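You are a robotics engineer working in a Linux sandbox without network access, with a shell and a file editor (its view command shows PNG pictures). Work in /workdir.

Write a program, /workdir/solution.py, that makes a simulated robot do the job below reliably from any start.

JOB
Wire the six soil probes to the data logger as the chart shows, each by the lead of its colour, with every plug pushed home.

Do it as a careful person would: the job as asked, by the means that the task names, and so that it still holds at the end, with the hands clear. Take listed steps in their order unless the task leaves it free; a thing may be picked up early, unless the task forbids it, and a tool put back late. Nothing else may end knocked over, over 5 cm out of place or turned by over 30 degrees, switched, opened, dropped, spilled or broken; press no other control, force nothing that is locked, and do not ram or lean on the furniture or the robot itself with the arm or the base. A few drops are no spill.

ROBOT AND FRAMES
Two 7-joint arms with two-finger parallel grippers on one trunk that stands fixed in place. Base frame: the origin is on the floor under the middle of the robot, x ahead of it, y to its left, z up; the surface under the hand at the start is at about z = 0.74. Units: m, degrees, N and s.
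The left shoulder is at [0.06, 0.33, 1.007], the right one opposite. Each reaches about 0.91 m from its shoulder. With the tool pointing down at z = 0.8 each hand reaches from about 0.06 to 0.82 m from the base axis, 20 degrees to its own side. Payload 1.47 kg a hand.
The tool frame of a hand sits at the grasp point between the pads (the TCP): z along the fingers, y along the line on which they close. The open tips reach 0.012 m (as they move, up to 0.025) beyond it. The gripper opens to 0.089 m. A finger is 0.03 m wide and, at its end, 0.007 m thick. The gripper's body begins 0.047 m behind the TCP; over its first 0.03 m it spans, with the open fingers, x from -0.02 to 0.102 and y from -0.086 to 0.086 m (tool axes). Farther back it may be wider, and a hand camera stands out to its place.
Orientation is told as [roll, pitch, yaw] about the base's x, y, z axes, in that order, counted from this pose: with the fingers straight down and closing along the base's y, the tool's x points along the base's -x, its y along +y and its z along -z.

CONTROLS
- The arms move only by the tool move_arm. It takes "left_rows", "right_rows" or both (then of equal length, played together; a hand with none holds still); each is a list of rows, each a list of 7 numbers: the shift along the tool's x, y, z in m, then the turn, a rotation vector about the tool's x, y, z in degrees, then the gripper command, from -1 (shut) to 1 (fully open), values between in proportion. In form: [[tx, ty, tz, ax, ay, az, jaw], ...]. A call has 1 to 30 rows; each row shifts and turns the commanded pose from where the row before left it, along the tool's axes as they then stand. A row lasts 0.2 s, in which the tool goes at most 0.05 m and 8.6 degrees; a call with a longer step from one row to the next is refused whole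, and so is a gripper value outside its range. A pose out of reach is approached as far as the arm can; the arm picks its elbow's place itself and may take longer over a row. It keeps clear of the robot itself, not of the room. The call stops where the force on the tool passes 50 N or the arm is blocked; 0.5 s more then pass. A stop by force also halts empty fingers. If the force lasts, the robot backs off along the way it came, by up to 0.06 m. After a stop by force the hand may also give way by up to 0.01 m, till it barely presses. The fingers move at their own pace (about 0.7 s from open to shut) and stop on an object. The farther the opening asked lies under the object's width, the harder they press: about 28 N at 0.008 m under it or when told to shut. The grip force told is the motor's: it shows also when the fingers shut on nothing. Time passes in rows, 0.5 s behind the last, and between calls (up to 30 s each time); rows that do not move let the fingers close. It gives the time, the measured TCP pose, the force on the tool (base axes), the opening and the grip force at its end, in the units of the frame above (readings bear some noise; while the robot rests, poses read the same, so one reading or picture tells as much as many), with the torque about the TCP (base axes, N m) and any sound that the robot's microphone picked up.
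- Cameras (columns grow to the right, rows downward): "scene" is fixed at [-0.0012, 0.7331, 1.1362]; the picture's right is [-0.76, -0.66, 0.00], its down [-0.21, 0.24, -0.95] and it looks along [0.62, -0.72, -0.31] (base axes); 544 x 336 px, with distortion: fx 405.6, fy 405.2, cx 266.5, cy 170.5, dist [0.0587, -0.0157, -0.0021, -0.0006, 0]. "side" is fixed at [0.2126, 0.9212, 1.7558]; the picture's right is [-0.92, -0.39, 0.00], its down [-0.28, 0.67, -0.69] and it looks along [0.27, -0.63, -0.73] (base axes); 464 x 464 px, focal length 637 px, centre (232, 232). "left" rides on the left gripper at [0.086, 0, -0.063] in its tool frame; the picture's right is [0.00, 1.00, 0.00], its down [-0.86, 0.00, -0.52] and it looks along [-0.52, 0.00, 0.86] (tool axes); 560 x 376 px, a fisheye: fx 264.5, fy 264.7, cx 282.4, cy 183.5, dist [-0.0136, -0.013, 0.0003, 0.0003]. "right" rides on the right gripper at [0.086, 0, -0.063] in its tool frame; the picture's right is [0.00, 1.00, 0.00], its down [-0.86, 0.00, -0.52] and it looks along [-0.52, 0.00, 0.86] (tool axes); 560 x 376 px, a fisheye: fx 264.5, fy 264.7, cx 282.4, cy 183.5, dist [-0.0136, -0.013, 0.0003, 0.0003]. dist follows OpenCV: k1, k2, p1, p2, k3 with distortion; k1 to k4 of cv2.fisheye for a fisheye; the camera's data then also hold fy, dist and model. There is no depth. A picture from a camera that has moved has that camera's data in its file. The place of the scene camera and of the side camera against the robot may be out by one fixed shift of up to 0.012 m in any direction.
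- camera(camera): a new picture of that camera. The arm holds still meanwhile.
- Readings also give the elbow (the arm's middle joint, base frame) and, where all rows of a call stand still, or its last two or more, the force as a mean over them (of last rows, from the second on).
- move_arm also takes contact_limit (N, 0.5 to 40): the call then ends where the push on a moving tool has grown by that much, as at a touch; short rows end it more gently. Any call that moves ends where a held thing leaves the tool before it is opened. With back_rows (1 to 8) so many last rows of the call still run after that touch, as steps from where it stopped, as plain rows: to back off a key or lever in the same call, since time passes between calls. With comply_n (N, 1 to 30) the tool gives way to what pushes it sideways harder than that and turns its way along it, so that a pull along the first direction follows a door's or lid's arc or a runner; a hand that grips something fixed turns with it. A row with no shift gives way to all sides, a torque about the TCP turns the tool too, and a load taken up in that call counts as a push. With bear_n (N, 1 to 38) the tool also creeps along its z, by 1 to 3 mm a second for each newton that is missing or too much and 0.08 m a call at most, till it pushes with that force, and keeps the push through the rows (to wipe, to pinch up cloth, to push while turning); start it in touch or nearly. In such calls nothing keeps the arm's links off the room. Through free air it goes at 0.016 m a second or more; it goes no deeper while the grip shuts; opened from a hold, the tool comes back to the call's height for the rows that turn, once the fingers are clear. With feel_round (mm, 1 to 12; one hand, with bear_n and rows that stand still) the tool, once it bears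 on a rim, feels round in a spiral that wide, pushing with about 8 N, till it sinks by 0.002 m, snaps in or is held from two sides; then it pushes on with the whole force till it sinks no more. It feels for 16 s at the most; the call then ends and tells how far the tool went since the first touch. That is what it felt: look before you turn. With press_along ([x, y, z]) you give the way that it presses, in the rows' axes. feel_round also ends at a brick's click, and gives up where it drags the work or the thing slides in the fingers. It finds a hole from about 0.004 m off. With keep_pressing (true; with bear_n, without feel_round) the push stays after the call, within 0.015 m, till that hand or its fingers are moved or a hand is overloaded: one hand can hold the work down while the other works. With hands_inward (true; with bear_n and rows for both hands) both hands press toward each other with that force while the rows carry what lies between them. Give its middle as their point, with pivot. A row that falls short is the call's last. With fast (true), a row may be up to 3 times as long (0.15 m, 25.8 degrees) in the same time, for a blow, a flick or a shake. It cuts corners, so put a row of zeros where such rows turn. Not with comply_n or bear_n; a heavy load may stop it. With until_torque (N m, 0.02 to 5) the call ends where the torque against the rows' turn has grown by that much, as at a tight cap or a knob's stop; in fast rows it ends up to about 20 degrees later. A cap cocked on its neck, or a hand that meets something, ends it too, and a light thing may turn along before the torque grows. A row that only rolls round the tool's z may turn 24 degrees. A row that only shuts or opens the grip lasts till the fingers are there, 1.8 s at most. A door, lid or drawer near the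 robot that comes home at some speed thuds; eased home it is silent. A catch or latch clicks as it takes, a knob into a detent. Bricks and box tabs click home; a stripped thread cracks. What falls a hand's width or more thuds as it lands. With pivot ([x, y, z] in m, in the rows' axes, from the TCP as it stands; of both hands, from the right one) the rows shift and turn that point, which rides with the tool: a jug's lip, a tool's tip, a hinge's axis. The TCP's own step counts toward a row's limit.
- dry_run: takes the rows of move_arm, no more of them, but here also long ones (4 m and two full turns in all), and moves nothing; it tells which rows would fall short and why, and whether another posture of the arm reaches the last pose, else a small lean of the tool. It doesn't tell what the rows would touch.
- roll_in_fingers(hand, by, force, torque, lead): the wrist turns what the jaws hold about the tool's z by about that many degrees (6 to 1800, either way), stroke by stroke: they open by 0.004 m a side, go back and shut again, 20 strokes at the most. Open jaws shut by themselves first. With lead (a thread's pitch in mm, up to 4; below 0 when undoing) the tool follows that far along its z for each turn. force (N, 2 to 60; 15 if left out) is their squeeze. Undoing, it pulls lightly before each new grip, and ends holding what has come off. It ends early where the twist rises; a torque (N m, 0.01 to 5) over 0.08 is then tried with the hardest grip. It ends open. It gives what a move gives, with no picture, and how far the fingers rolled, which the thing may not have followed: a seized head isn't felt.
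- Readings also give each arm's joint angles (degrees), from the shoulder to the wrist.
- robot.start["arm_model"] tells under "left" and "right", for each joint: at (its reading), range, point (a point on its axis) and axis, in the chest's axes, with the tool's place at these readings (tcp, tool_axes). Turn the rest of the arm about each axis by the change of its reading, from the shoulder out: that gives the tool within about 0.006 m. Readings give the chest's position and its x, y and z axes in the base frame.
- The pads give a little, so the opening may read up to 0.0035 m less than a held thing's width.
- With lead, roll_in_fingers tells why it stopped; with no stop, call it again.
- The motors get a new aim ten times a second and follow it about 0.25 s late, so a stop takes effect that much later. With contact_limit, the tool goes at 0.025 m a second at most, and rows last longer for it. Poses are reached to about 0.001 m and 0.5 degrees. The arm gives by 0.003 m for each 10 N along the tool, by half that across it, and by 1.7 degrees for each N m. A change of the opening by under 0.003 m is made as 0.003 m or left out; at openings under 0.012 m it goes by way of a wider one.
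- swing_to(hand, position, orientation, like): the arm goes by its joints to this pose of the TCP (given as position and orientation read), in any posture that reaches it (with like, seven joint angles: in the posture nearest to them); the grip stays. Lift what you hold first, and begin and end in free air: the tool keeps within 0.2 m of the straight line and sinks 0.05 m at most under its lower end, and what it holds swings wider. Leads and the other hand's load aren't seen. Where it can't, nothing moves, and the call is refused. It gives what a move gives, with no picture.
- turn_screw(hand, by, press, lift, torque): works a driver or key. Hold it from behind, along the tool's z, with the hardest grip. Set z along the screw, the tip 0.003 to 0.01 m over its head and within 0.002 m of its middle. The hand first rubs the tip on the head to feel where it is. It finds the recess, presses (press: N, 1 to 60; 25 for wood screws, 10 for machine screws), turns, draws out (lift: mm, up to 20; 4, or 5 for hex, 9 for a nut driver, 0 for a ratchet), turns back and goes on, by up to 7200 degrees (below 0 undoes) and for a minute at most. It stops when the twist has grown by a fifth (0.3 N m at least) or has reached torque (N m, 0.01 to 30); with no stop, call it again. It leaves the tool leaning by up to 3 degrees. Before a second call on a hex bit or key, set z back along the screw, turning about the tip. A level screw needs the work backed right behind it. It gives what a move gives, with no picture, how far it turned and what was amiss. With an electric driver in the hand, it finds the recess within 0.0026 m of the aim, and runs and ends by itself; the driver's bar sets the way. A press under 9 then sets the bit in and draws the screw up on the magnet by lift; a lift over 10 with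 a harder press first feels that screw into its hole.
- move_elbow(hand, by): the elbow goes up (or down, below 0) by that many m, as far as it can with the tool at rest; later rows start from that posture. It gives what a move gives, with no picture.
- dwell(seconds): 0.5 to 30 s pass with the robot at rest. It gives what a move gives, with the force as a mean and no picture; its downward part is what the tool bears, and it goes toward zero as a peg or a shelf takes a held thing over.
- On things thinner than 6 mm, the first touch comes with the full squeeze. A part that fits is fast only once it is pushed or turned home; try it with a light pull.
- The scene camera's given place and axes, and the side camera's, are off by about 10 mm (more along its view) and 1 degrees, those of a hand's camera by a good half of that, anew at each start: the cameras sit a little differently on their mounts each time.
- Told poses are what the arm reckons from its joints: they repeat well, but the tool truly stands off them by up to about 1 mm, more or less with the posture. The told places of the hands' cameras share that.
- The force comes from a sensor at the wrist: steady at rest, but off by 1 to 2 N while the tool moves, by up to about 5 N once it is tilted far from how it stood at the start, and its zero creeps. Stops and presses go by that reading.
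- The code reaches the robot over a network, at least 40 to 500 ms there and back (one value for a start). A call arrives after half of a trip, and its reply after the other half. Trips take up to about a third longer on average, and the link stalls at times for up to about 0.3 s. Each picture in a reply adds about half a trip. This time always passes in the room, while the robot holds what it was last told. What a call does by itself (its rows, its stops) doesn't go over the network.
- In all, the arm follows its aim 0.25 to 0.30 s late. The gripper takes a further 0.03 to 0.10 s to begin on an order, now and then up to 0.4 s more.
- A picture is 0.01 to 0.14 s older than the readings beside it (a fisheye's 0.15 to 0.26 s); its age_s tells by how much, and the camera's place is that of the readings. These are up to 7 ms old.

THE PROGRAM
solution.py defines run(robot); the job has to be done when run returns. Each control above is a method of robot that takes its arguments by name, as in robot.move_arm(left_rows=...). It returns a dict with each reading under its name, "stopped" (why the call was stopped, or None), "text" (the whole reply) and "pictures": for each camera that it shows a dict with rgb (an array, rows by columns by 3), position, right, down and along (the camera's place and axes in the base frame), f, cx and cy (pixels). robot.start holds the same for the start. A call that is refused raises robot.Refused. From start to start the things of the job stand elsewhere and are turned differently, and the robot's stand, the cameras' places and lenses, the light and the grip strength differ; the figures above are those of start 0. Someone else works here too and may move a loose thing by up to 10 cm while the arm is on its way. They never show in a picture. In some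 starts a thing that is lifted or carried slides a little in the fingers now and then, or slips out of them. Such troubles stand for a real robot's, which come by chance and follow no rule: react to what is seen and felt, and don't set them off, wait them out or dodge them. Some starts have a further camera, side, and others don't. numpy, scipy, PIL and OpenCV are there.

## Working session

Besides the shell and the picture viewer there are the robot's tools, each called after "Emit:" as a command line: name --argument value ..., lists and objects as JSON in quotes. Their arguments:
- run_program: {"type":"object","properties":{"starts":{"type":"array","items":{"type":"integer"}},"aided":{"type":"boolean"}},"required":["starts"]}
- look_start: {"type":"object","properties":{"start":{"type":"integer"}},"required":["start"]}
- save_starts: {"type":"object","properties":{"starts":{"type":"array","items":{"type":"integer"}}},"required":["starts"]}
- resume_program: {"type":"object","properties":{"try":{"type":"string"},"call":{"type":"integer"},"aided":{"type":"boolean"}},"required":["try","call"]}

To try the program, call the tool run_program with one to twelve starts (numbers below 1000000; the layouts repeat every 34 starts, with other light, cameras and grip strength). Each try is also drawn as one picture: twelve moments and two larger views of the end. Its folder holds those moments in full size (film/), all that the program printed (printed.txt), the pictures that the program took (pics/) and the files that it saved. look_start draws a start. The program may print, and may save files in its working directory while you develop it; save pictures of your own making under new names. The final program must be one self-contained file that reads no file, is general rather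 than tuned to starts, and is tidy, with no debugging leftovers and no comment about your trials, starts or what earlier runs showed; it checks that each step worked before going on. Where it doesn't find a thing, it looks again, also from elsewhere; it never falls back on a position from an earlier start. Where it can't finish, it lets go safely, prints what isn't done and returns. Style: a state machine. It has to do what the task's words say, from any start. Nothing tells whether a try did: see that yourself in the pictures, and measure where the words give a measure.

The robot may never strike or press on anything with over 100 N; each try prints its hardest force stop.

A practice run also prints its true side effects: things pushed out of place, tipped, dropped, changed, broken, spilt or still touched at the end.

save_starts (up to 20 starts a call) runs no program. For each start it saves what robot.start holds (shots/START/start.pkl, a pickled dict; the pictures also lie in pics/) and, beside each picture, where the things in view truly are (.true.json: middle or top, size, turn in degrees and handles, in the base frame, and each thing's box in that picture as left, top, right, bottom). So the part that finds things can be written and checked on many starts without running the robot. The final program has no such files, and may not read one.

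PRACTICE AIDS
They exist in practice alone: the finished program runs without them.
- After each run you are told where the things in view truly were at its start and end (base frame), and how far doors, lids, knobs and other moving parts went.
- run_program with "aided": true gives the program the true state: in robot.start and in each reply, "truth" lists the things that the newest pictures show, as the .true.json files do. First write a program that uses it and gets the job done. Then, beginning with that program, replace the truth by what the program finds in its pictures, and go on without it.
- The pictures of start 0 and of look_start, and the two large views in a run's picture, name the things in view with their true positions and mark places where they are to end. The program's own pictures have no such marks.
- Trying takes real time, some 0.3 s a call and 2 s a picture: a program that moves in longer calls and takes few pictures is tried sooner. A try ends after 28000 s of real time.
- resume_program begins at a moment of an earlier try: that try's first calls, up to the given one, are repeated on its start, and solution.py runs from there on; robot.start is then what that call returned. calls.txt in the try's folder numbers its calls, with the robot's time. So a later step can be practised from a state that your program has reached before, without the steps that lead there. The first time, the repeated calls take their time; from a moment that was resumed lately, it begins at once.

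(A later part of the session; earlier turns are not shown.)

```bash
cd /workdir && wc -l src/*.py && cat build.sh
```

```text
   85 src/dev_wrap.py
  121 src/p1_geometry.py
  208 src/p2_sockets.py
  202 src/p3_plugs.py
   79 src/p4_chart.py
  239 src/p5_arm.py
  406 src/p6_plan.py
  503 src/p7_job.py
 1843 total
#!/bin/bash
cd /workdir
cat src/p[1-9]*.py > sol.py
if [ "$1" = final ]; then cp sol.py solution.py
elif [ "$1" = resume ]; then (cat sol.py; echo "RESUME = ('$2', $3, ${4:-9999})"; cat src/dev_wrap.py) > solution.py
elif [ -n "$1" ]; then cat sol.py $1 src/dev_wrap.py > solution.py
else cat sol.py src/dev_wrap.py > solution.py; fi
python -m py_compile solution.py
```

```bash
cd /workdir && cat src/p7_job.py
```

```text
# ---------------------------------------------------------------- the job

SURVEY_STATIONS = [  # from the logger: back and to the arm's own side; then height, lean and outward yaw
    (0.10, 0.00, 1.05, 48, 0), (0.18, 0.00, 0.95, 45, 0), (0.17, 0.02, 0.92, 20, 25), (0.16, 0.17, 0.93, 35, 20),
    (0.14, 0.12, 0.92, 0, 10), (0.17, 0.13, 0.94, -20, 20), (0.17, 0.03, 0.92, 0, 50), (0.20, 0.03, 0.94, -10, 85)]
TABLE_STATIONS = SURVEY_STATIONS[4:]
STATION_SHIFTS = np.array([[0, 0, 0], [-0.03, 0.05, 0.02], [0.02, -0.04, 0.01]])
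EMPTY_GAP, FIRM_GAP = 0.0015, 0.0115  # what the gripper reads: at most when empty, at least with the barrel well inside
POKES = np.array(  # to the right and up
    [[0, 0.5], [0, 2.7], [0, -1.7], [2.2, 0.5], [-2.2, 0.5], [0, 4.9], [0, -3.9], [0, 0.5]]) / 1000
HELD_SWING = 6  # degrees
MOST_TROUBLES, MOST_STEPS = 30, 400


class State(Enum):
    SURVEY = auto()    # find the boxes, read the chart, find the plugs
    PLAN = auto()      # choose the next plug, its socket and the arm
    SEARCH = auto()    # look for plugs that are missing
    LOOK = auto()      # see the plug afresh from above
    RAKE = auto()      # draw it away from a box
    GRIP = auto()
    PUT_DOWN = auto()  # lay it where it can be gripped better
    CARRY = auto()
    AIM = auto()       # measure the socket's place
    FEEL = auto()      # find the hole with the pin
    PUSH = auto()
    REGRIP = auto()    # take the plug anew where it sticks in its socket
    HOLD = auto()      # press the logger down with the other hand
    RELEASE = auto()
    RECOVER = auto()
    INSPECT = auto()
    FINISH = auto()
    END = auto()


class Job:
    """The state machine. The method of a state's name does its step and returns the next state."""

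    def __init__(self, robot):
        readings = dict(robot.start)
        self.arms = {hand: Arm(robot, hand, readings) for hand in HANDS}
        self.arm = self.arms["left"]  # the arm at work
        self.holder = None  # the other arm while it holds the logger down; else it is parked
        self.middle = np.array([0.62, 0.05, TABLE_Z])  # where the work centres, until the logger is found
        self.bench = self.route = self.first_boxes = None
        self.held = None  # the plug in the hand's frame
        self.overhead = None  # the last view of the plug from above
        self.unloaded = None  # the force and the torque that the sensor reads just before the pin touches
        self.failed = None  # the state that ran into the last trouble
        self.snagged = False
        self.steps = self.troubles = self.searches = self.regrips = 0

    def step(self, state):
        self.steps += 1
        left = min(MOST_STEPS - self.steps, MOST_TROUBLES - self.troubles)
        if left < (0 if self.held is None else -10):
            state = State.FINISH
        try:
            return getattr(self, state.name.lower())()
        except Trouble as trouble:
            print(f"{state.name}: {trouble}")
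            self.troubles, self.failed, self.snagged = self.troubles + 1, state, isinstance(trouble, Snag)
            return State.END if state is State.FINISH else State.RECOVER

    # ------------------------------------------------------------ looking about

    def engage(self, arm, posture, place, axes, rest=0):
        """Brings an empty hand to a pose in free air, with the other hand out of its way."""
        if arm is not self.arm:
            self.arm.park(parking(self.arm.side, self.middle))
            self.arm = arm
        arm.adopt(posture, place, axes)
        arm.travel(place, axes, rest)

    def tour(self, arm, stations, shift):
        """The views from these stations."""
        for number, (back, aside, z, lean, yaw) in enumerate(stations):
            place = at_height(self.middle + [-back, arm.side * aside, 0], z) + shift
            least = arm.side * arm.model.azimuth(place) + (45 if arm.hand == "right" else 30) * DEG
            axes = attitude(arm.side * max(yaw * DEG, least), lean * DEG)
            place = arm.model.within_reach(place, axes)
            if number == 0:
                self.engage(arm, ELBOW_UP[arm.hand], place, axes, rest=3)
            else:
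                arm.travel(place, axes, rest=3)
            yield arm.look()

    def find_the_boxes(self):
        arm, boxes, views = self.arms["right"], {}, []
        for x, y in ((0.45, 0.04), (0.43, 0.14), (0.45, -0.06), (0.39, 0.08), (0.50, 0.0)):
            self.engage(arm, ELBOW_UP["right"], np.array([x, y, 1.0]), attitude(0, 45 * DEG), rest=3)
            views.append(arm.look())
            loggers = find_boxes(views[-1], "logger")
            if loggers:
                self.middle = boxes.setdefault(LOGGER, loggers[0]).middle
                for planter in find_boxes(views[-1], "planter"):
                    boxes.setdefault(LOGGER + (1 if planter.middle[1] < self.middle[1] else -1), planter)
            if len(boxes) == 3:
                return [boxes[i] for i in range(3)], views
        raise Trouble("the logger and the planters are not all in sight")

    def survey(self):
        boxes, chart_views = self.find_the_boxes()
        shift = STATION_SHIFTS[self.troubles % len(STATION_SHIFTS)]
        tours = {hand: list(self.tour(arm, SURVEY_STATIONS, shift)) for hand, arm in self.arms.items()}
        views = chart_views + tours["right"] + tours["left"]
        boxes, mounts, misses = calibrate(views, boxes)
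        if np.median(np.concatenate(misses)) > 0.6:
            raise Trouble("the views of the sockets don't agree")
        points = table_grid(boxes)[::4, ::4]
        for hand, arm in self.arms.items():
            table = np.vstack([view.sample(points)[open_table(view, points, boxes)] for view in tours[hand]])
            arm.mount, arm.grey = mounts[hand], np.median(np.log(table + 6), 0)
        for view in views:
            view.grey = self.arms[view.hand].grey
        for box in boxes:
            box.labels = learn_labels(views, box)
        sockets = read_chart(chart_views + [view for tour in tours.values() for view in tour[:2]], boxes)
        if sockets is None:
            raise Trouble("the chart can't be read")
        self.bench, self.first_boxes = Bench(self.arms, boxes, sockets), list(boxes)
        plugs = [plug for tour in tours.values() for view in tour[-len(TABLE_STATIONS):]
                 for plug in self.bench.update(view)]
        self.bench.front = min([plug.middle[0] for plug in plugs if plug.score > 0.85], default=self.bench.front) + 0.04
        return State.PLAN

    def search(self):
        if self.searches >= 2 * len(STATION_SHIFTS):
            return State.FINISH
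        arm = self.arm if self.searches % 2 == 0 else self.arms[HANDS[self.arm.hand == HANDS[0]]]
        shift = STATION_SHIFTS[self.searches // 2]
        self.searches += 1
        for view in self.tour(arm, TABLE_STATIONS, shift):
            if self.bench.update(view):
                break
        return State.PLAN

    def track(self, number):
        """Measures a box's place anew. Returns how far it has moved, and the view."""
        arm, box, filled = self.arm, self.bench.boxes[number], self.bench.filled(number)
        for step in (np.zeros(3), 0.025 * (UP - box.inward + box.across), 0.025 * (UP - box.inward - 2 * box.across)):
            if step.any():
                arm.shift(step, rest=3, contact_limit=6)
            view = arm.look()
            found = track_box(view, box, filled) or track_box(view, search_box(view, box), filled)
            if found:
                self.bench.place_box(number, found)
                return norm(found.sockets - box.sockets).max(), view
        raise Trouble(f"the sockets of a {box.kind} are not in sight")

    # ------------------------------------------------------------ on the table

    def plan(self):
        if all(socket.done for socket in self.bench.sockets):
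            return State.INSPECT
        self.route = self.bench.next_route()
        if self.route is None:
            return State.SEARCH
        self.bench.attempts[self.route.plug.colour] += 1
        return State.LOOK

    def look(self):
        bench, route = self.bench, self.route
        place, axes = route.pose
        place = route.arm.model.within_reach(at_height(place, TRAVEL_Z), axes)
        self.engage(route.arm, route.posture, place, axes, rest=3)
        bench.stance = route.arm, route.posture
        if abs(self.arm.gap - GRIP_GAP) > 0.002:
            self.arm.set_gap(GRIP_GAP)
        self.overhead = self.arm.look()
        bench.forget(route.plug)
        plug = min((plug for plug in bench.update(self.overhead) if plug.colour == route.plug.colour),
                   key=lambda plug: norm(plug.middle - route.plug.middle) - 0.02 * plug.score, default=None)
        if plug is None or norm(plug.middle - route.plug.middle) > 0.025:
            return State.PLAN
        plug, *_ = plugs = [fit_plug([self.overhead], seen, np.array([0.01, 0.01, 0.0005, 0.3, 0.02]))
                            for seen in [plug, *bench.neighbours(plug)]]
        for fitted in plugs:
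            if fitted.score > 0.5:
                bench.note(bench.resting(fitted))
        self.route = bench.route(bench.resting(plug), route.socket)
        if self.route is None:
            return State.PLAN
        if bench.stance != (self.route.arm, self.route.posture) or self.arm.angle_to(self.route.pose[1]) > 35 * DEG:
            return State.LOOK
        return State.GRIP if self.route.grip else State.RAKE

    def rake(self):
        arm, (place, axes) = self.arm, self.route.pose
        arm.move((place + 0.018 * UP - 0.1 * axes[:, 2], axes))
        arm.set_gap(0)
        arm.move((place + 0.018 * UP, axes), contact_limit=4)
        arm.feel_toward(place + 0.0015 * UP, 3, 0.0015)
        arm.feel_toward(arm.aim[0] + self.route.stroke, 6, 0.003)
        arm.rise()
        arm.set_gap(GRIP_GAP)
        self.bench.missed_places.append(place + FINGER_DEPTH * axes[:, 2])
        self.bench.forget(self.route.plug)
        self.bench.note(replace(self.route.plug, middle=self.route.plug.middle + 0.03 * unit(self.route.stroke)))
        return State.PLAN

    def grip(self):
        bench, route, arm = self.bench, self.route, self.arm
        place, axes = route.pose
        arm.move((place - 0.1 * axes[:, 2], axes))
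        arm.move((place - 0.04 * axes[:, 2], axes), rest=2, contact_limit=6)
        plug = fit_plug([self.overhead, arm.look()], route.plug, np.array([0.005, 0.005, 0.001, 0.2, 0.05]))
        if plug.score < 0.4 or norm(plug.middle - route.plug.middle) > 0.006:
            raise Trouble(f"the {plug.colour} plug is not where it was")
        plug = bench.resting(plug)
        place, axes = bench.grip_pose(plug, route.grip)
        if not self.close_on(place, axes):
            bench.missed_places.append(place + FINGER_DEPTH * axes[:, 2])
            raise Trouble(f"the fingers don't get the {plug.colour} plug alone")
        bench.forget(plug)
        held = plug.seen_from(arm.place, hand_frame(arm.axes))
        self.held = replace(held, middle=held.middle * [1, 0, 1], yaw=0.0)
        arm.shift(0.0025 * UP)
        if plug.clutter[(PLUG_SPAN > -route.grip.ahead) & (PLUG_SPAN < 28)].max(initial=0) > 0.5:
            self.haul([(arm.place - 0.035 * heading(plug.yaw), arm.axes)])
        if route.spot is not None:
            return State.PUT_DOWN
        if arm.gap < FIRM_GAP or (held.middle - 0.009 * held.axis)[2] < -FINGER_DEPTH:
            bench.missed_places.append(place + FINGER_DEPTH * axes[:, 2])
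            raise Trouble(f"the {plug.colour} plug is not held well enough to be pushed")
        return State.CARRY

    def close_on(self, place, axes):
        """Feels down to the table round a plug and shuts the fingers. Returns whether they hold one thing."""
        arm, back, (least, most) = self.arm, -axes[:, 2], self.route.grip.gaps
        arm.move((place + 0.018 * back, axes), contact_limit=6)
        if not arm.feel_toward(place + 0.006 * back, 4, 0.002):
            arm.feel_toward(place - 0.003 * back, 4, 0.0008)
        arm.shift(0.0007 * UP)
        if arm.place[2] - place[2] > 0.006:
            return False
        arm.set_gap(0)
        if arm.gap > most:  # a lead that lies beside the plug may be caught too
            arm.set_gap(GRIP_GAP)
            arm.move((place + 0.0045 * UP, axes))
            arm.set_gap(0)
        return least < arm.gap < most

    def check_hold(self):
        if self.arm.gap < EMPTY_GAP:
            raise Trouble(f"the {self.held.colour} plug has slipped out of the fingers")

    def haul(self, poses):
        """Carries the plug so slowly that a lead which draws taut stops the hand before it shifts a box."""
        arm, passed = self.arm, [self.arm.pose]
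        for pose in poses:
            for _ in range(3):
                free = arm.play(arm.steps(pose, stride=0.003), contact_limit=4) and arm.is_at(*pose)
                self.check_hold()
                if free or norm(arm.force[:2]) > 2.2:
                    break
            if not free:
                arm.move(*passed[:-3:-1], stride=0.004, contact_limit=10)
                self.bench.missed_places.append(self.route.pose[0] + FINGER_DEPTH * self.route.pose[1][:, 2])
                raise Snag(f"the hand with the {self.held.colour} plug is held back")
            passed.append(pose)

    def put_down(self):
        bench, arm, spot = self.bench, self.arm, self.route.spot
        place, axes = bench.grip_pose(spot, replace(self.route.grip, aside=0))
        self.haul(bench.carry_path(arm.pose, (place + 0.015 * UP, axes)))
        arm.feel_toward(place + 0.001 * UP, 3, 0.001)
        arm.set_gap(GRIP_GAP)
        self.held = None
        bench.note(spot)
        bench.used_spots.append(spot)
        self.route = bench.route(spot, self.route.socket)
        return State.LOOK if self.route else State.PLAN

    # ------------------------------------------------------------ into the socket

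    def socket_pose(self, depth):
        return self.bench.socket_pose(self.route.socket, self.held, self.route.twist.roll, depth)

    @property
    def box(self):
        return self.bench.boxes[self.route.socket.box]

    @property
    def offset(self):
        """How far the socket lies to the right of its box's middle."""
        return (self.bench.place_of(self.route.socket) - self.box.middle) @ self.box.across

    @property
    def drift(self):
        """How far the box has been shifted in all."""
        return norm(self.box.sockets - self.first_boxes[self.route.socket.box].sockets).max()

    @property
    def needs_holding(self):
        return self.route.socket.box == LOGGER and self.drift > 0.004 and self.holder is None

    def pin(self):
        """The tip of the held plug."""
        return self.arm.place + hand_frame(self.arm.axes) @ self.held.tip

    def depth(self):
        """How deep the pin is in its socket, if the plug still sits in the fingers as it was gripped."""
        return (self.pin() - self.bench.place_of(self.route.socket)) @ self.box.inward

    def carry(self):
        place, axes = self.socket_pose(-STANDOFF)
        self.haul(self.bench.carry_path(self.arm.pose, (place + 0.055 * UP, axes)))
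        self.arm.play([], rest=2)
        return State.AIM

    def aim(self):
        return State.CARRY if self.track(self.route.socket.box)[0] > 0.012 else State.FEEL

    def feel(self):
        """Pokes for the hole, gently, and never so far that the fingers could reach the box."""
        arm, box = self.arm, self.box
        place, axes = self.socket_pose(-0.004)
        arm.move(self.socket_pose(-STANDOFF), (place, axes), rest=2, contact_limit=6)
        self.unloaded, self.regrips = (arm.force, arm.torque), 0
        for right, up in POKES:
            self.check_hold()
            start, arm.aim = place + right * box.across + up * UP, arm.pose
            arm.play(arm.steps((start, axes), (start + 0.012 * box.inward, axes), stride=0.001), contact_limit=6)
            if self.pin_is_caught():
                return State.PUSH
            arm.shift(-(self.depth() + 0.005) * box.inward)
        self.bench.missed_sockets.append((self.route.socket, *self.bench.stance))
        raise Trouble(f"the {self.held.colour} plug doesn't find its socket")

    def pin_is_caught(self):
        """A pin that is in the hole doesn't follow the hand sideways."""
        arm, box = self.arm, self.box
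        outward, before = np.copysign(1, self.offset) * box.across, arm.force
        arm.play(arm.steps((arm.aim[0] - 0.0032 * outward - 0.0007 * box.inward, arm.aim[1]), stride=0.002), rest=2)
        load = arm.force - self.unloaded[0]
        return max(load @ outward, (arm.force - before) @ outward) > 1.5 + 0.15 * max(0, -load @ box.inward)

    def push(self):
        """Pushes till the plug snaps home. Twisted to and fro, it goes in with less force than would shift the box.

        The farther a socket lies from its box's middle, the less force it takes to turn the box away.
        So the pin also bears down, and toward the middle.
        """
        arm, box = self.arm, self.box
        offset, swing = (0, HELD_SWING) if self.holder else (self.offset, self.route.twist.swing)
        most, wanted = 16.5 - 45 * abs(offset), 40 * offset * box.across + 3 * UP
        arm.heard = ""
        for force in [4.5] if self.needs_holding else np.minimum(most - 2.5 + 0.75 * np.arange(8), most):
            self.check_hold()
            mouth = self.pin() - self.depth() * box.inward
            load = arm.force - self.unloaded[0]
            moment = arm.torque - self.unloaded[1] - np.cross(mouth - arm.place, load)
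            shift, turn = (part - (part @ box.inward) * box.inward for part in ((load - wanted) / 3000, 8 * moment))
            arm.twist(mouth, box.inward, force - self.unloaded[0] @ box.inward, swing,
                      np.clip(shift, -0.0015, 0.0015), np.clip(turn, -0.6, 0.6))
            if "snap" in arm.heard:
                return State.RELEASE
            if self.depth() > PIN_LENGTH + 0.001:
                break
        return State.REGRIP

    def regrip(self):
        """A plug that is slow to go in creeps back in the fingers, till they would touch the box."""
        bench, arm, socket = self.bench, self.arm, self.route.socket
        self.regrips += 1
        if arm.jaw == -1:
            self.draw_back()
        plug = bench.stuck(self.track(socket.box)[1], socket)
        if plug is None:
            raise Trouble(f"the {socket.colour} plug has fallen off its socket")
        socket.done, self.held = True, None
        if self.needs_holding and self.drift < 0.04:
            return State.HOLD
        if self.regrips > 4 or self.drift > (0.04 if self.holder else 0.02):
            self.free_the_logger()
            return State.PLAN
        socket.done, self.held = False, second_hold(socket, self.route.grip)
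        place, axes = self.socket_pose((plug.tip - bench.place_of(socket)) @ self.box.inward)
        arm.move((place + 0.03 * UP, axes), (place, axes), rest=2, contact_limit=4)
        self.unloaded = arm.force, arm.torque
        arm.set_gap(0)
        return State.PUSH

    def hold(self):
        """Once it has been shifted, the logger slides under the push. Then the other hand presses it on the table."""
        bench, socket = self.bench, self.route.socket
        right, left = self.arms.values()
        pusher, holder = (right, left) if self.offset > 0 else (left, right)
        route = bench.push_route(pusher, socket)
        if route is None:
            raise Trouble(f"the {pusher.hand} arm doesn't reach the {socket.colour} plug in its socket")
        self.route, bench.stance = route, (pusher, route.posture)
        touch, axes = bench.holding_pose(holder, route)
        over = {pusher: (route.posture, at_height(route.pose[0] - 0.03 * self.box.inward, TRAVEL_Z), route.pose[1]),
                holder: (ELBOW_UP[holder.hand], touch - 0.08 * axes[:, 2], axes)}
        posture, place, turned = over[left]
        self.engage(left, posture, left.model.within_reach(place + [0, 0.2, 0], turned), turned)
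        self.arm, self.holder = pusher, holder
        right.adopt(*over[right])
        right.travel(*over[right][1:])
        left.move((place, turned))
        holder.set_gap(0)
        holder.move((touch + 0.015 * UP, axes), contact_limit=4)
        if not holder.feel_toward(touch - 0.006 * UP, 3, 0.002):
            raise Trouble("the fingers don't find the logger's top")
        for force in (12, 30, 30, 30):
            sideways = at_height(holder.force - 0.25 * force * self.box.inward, 0)  # the fingers also draw it back
            holder.press(-UP, force, steps=[[*sideways / 9000 @ holder.axes, 0, 0, 0]] * 3, rest=1, keep_pressing=True)
        pusher.move((route.pose[0] + 0.045 * UP - 0.03 * self.box.inward, route.pose[1]), rest=2)
        return State.REGRIP

    def free_the_logger(self):
        """Ends the holding. The left hand is parked and the right one stays at work."""
        if self.holder:
            right, left = self.arms.values()
            for arm in (right, left):
                arm.aim = arm.pose
                arm.rise()
            left.move((left.model.within_reach(left.place + [0, 0.2, 0], left.axes), left.axes))
            left.park(parking(left.side, self.middle))
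            self.arm, self.holder = right, None

    def draw_back(self):
        """Takes the fingers off a plug in a socket, to where the camera sees the box."""
        arm, inward = self.arm, self.box.inward
        arm.set_gap(GRIP_GAP)
        arm.aim = arm.pose
        arm.move((arm.place - 0.003 * inward, arm.axes), (arm.place + 0.045 * UP - 0.025 * inward, arm.axes), rest=2)

    def release(self):
        socket = self.route.socket
        self.held, socket.done, socket.home, self.searches = None, True, True, 0
        self.bench.attempts[socket.colour] = 0
        self.draw_back()
        self.track(socket.box)
        self.free_the_logger()
        return State.PLAN

    # ------------------------------------------------------------ setbacks and the end

    def recover(self):
        """Lays down what the hand still holds, and looks at the table again."""
        bench, arm, route = self.bench, self.arm, self.route
        arm.aim = arm.pose
        at_socket = self.failed in (State.FEEL, State.PUSH)
        if self.held and at_socket and arm.gap < EMPTY_GAP:
            return State.REGRIP
        if self.held and arm.jaw == -1 and arm.gap > EMPTY_GAP:
            if at_socket and self.holder:
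                return State.REGRIP
            if at_socket:
                arm.move(self.socket_pose(-2 * STANDOFF), contact_limit=8)
            if self.failed not in (State.PUT_DOWN, State.RECOVER) and not self.snagged:
                plug = Plug(route.plug.colour, at_height(arm.place, route.plug.middle[2]), attitude_angles(arm.axes)[0])
                relay = bench.relay_route([replace(route, plug=plug, pose=arm.pose)], route.socket)
                self.route = replace(route, spot=relay.spot if relay else route.plug)
                return State.PUT_DOWN
            arm.feel_toward(at_height(arm.place, bench.table_z + FINGER_DEPTH), 4, 0.003)
        if abs(arm.gap - GRIP_GAP) > 0.002:
            arm.set_gap(GRIP_GAP)
        if self.held:
            self.held, self.searches = None, 0
        arm.rise()
        self.free_the_logger()
        if bench is None:
            return State.SURVEY
        bench.update(self.arm.look())
        return State.PLAN

    def inspect(self):
        """Looks whether every plug is still in its socket."""
        bench = self.bench
        for number in (0, 1, 2) if self.arm.hand == "left" else (2, 1, 0):
            box = bench.boxes[number]
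            arm = self.arm if number == LOGGER else self.arms["left" if number < LOGGER else "right"]
            place = at_height(box.middle - 0.11 * box.inward, TRAVEL_Z)
            axes = attitude(arm.model.azimuth(place) + arm.side * 45 * DEG, 20 * DEG)
            self.engage(arm, ELBOW_UP[arm.hand], arm.model.within_reach(place, axes), axes, rest=3)
            view = self.track(number)[1]
            for socket in bench.sockets:
                if socket.box == number and bench.is_bare(view, socket):
                    socket.done = socket.home = False
        return State.FINISH if all(socket.done for socket in bench.sockets) else State.PLAN

    def finish(self):
        self.arm.set_gap(GRIP_GAP)
        self.free_the_logger()
        arm = self.arm
        arm.park(parking(arm.side, self.middle))
        if self.bench is None:
            print("Not done: no probe is wired.")
        else:
            for socket in self.bench.sockets:
                if not socket.home:
                    print(f"Not done: the {socket.colour} plug is not home in its {self.bench.boxes[socket.box].kind}.")
        return State.END


def run(robot):
    job, state = Job(robot), State.SURVEY
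    while state is not State.END:
        state = job.step(state)
```

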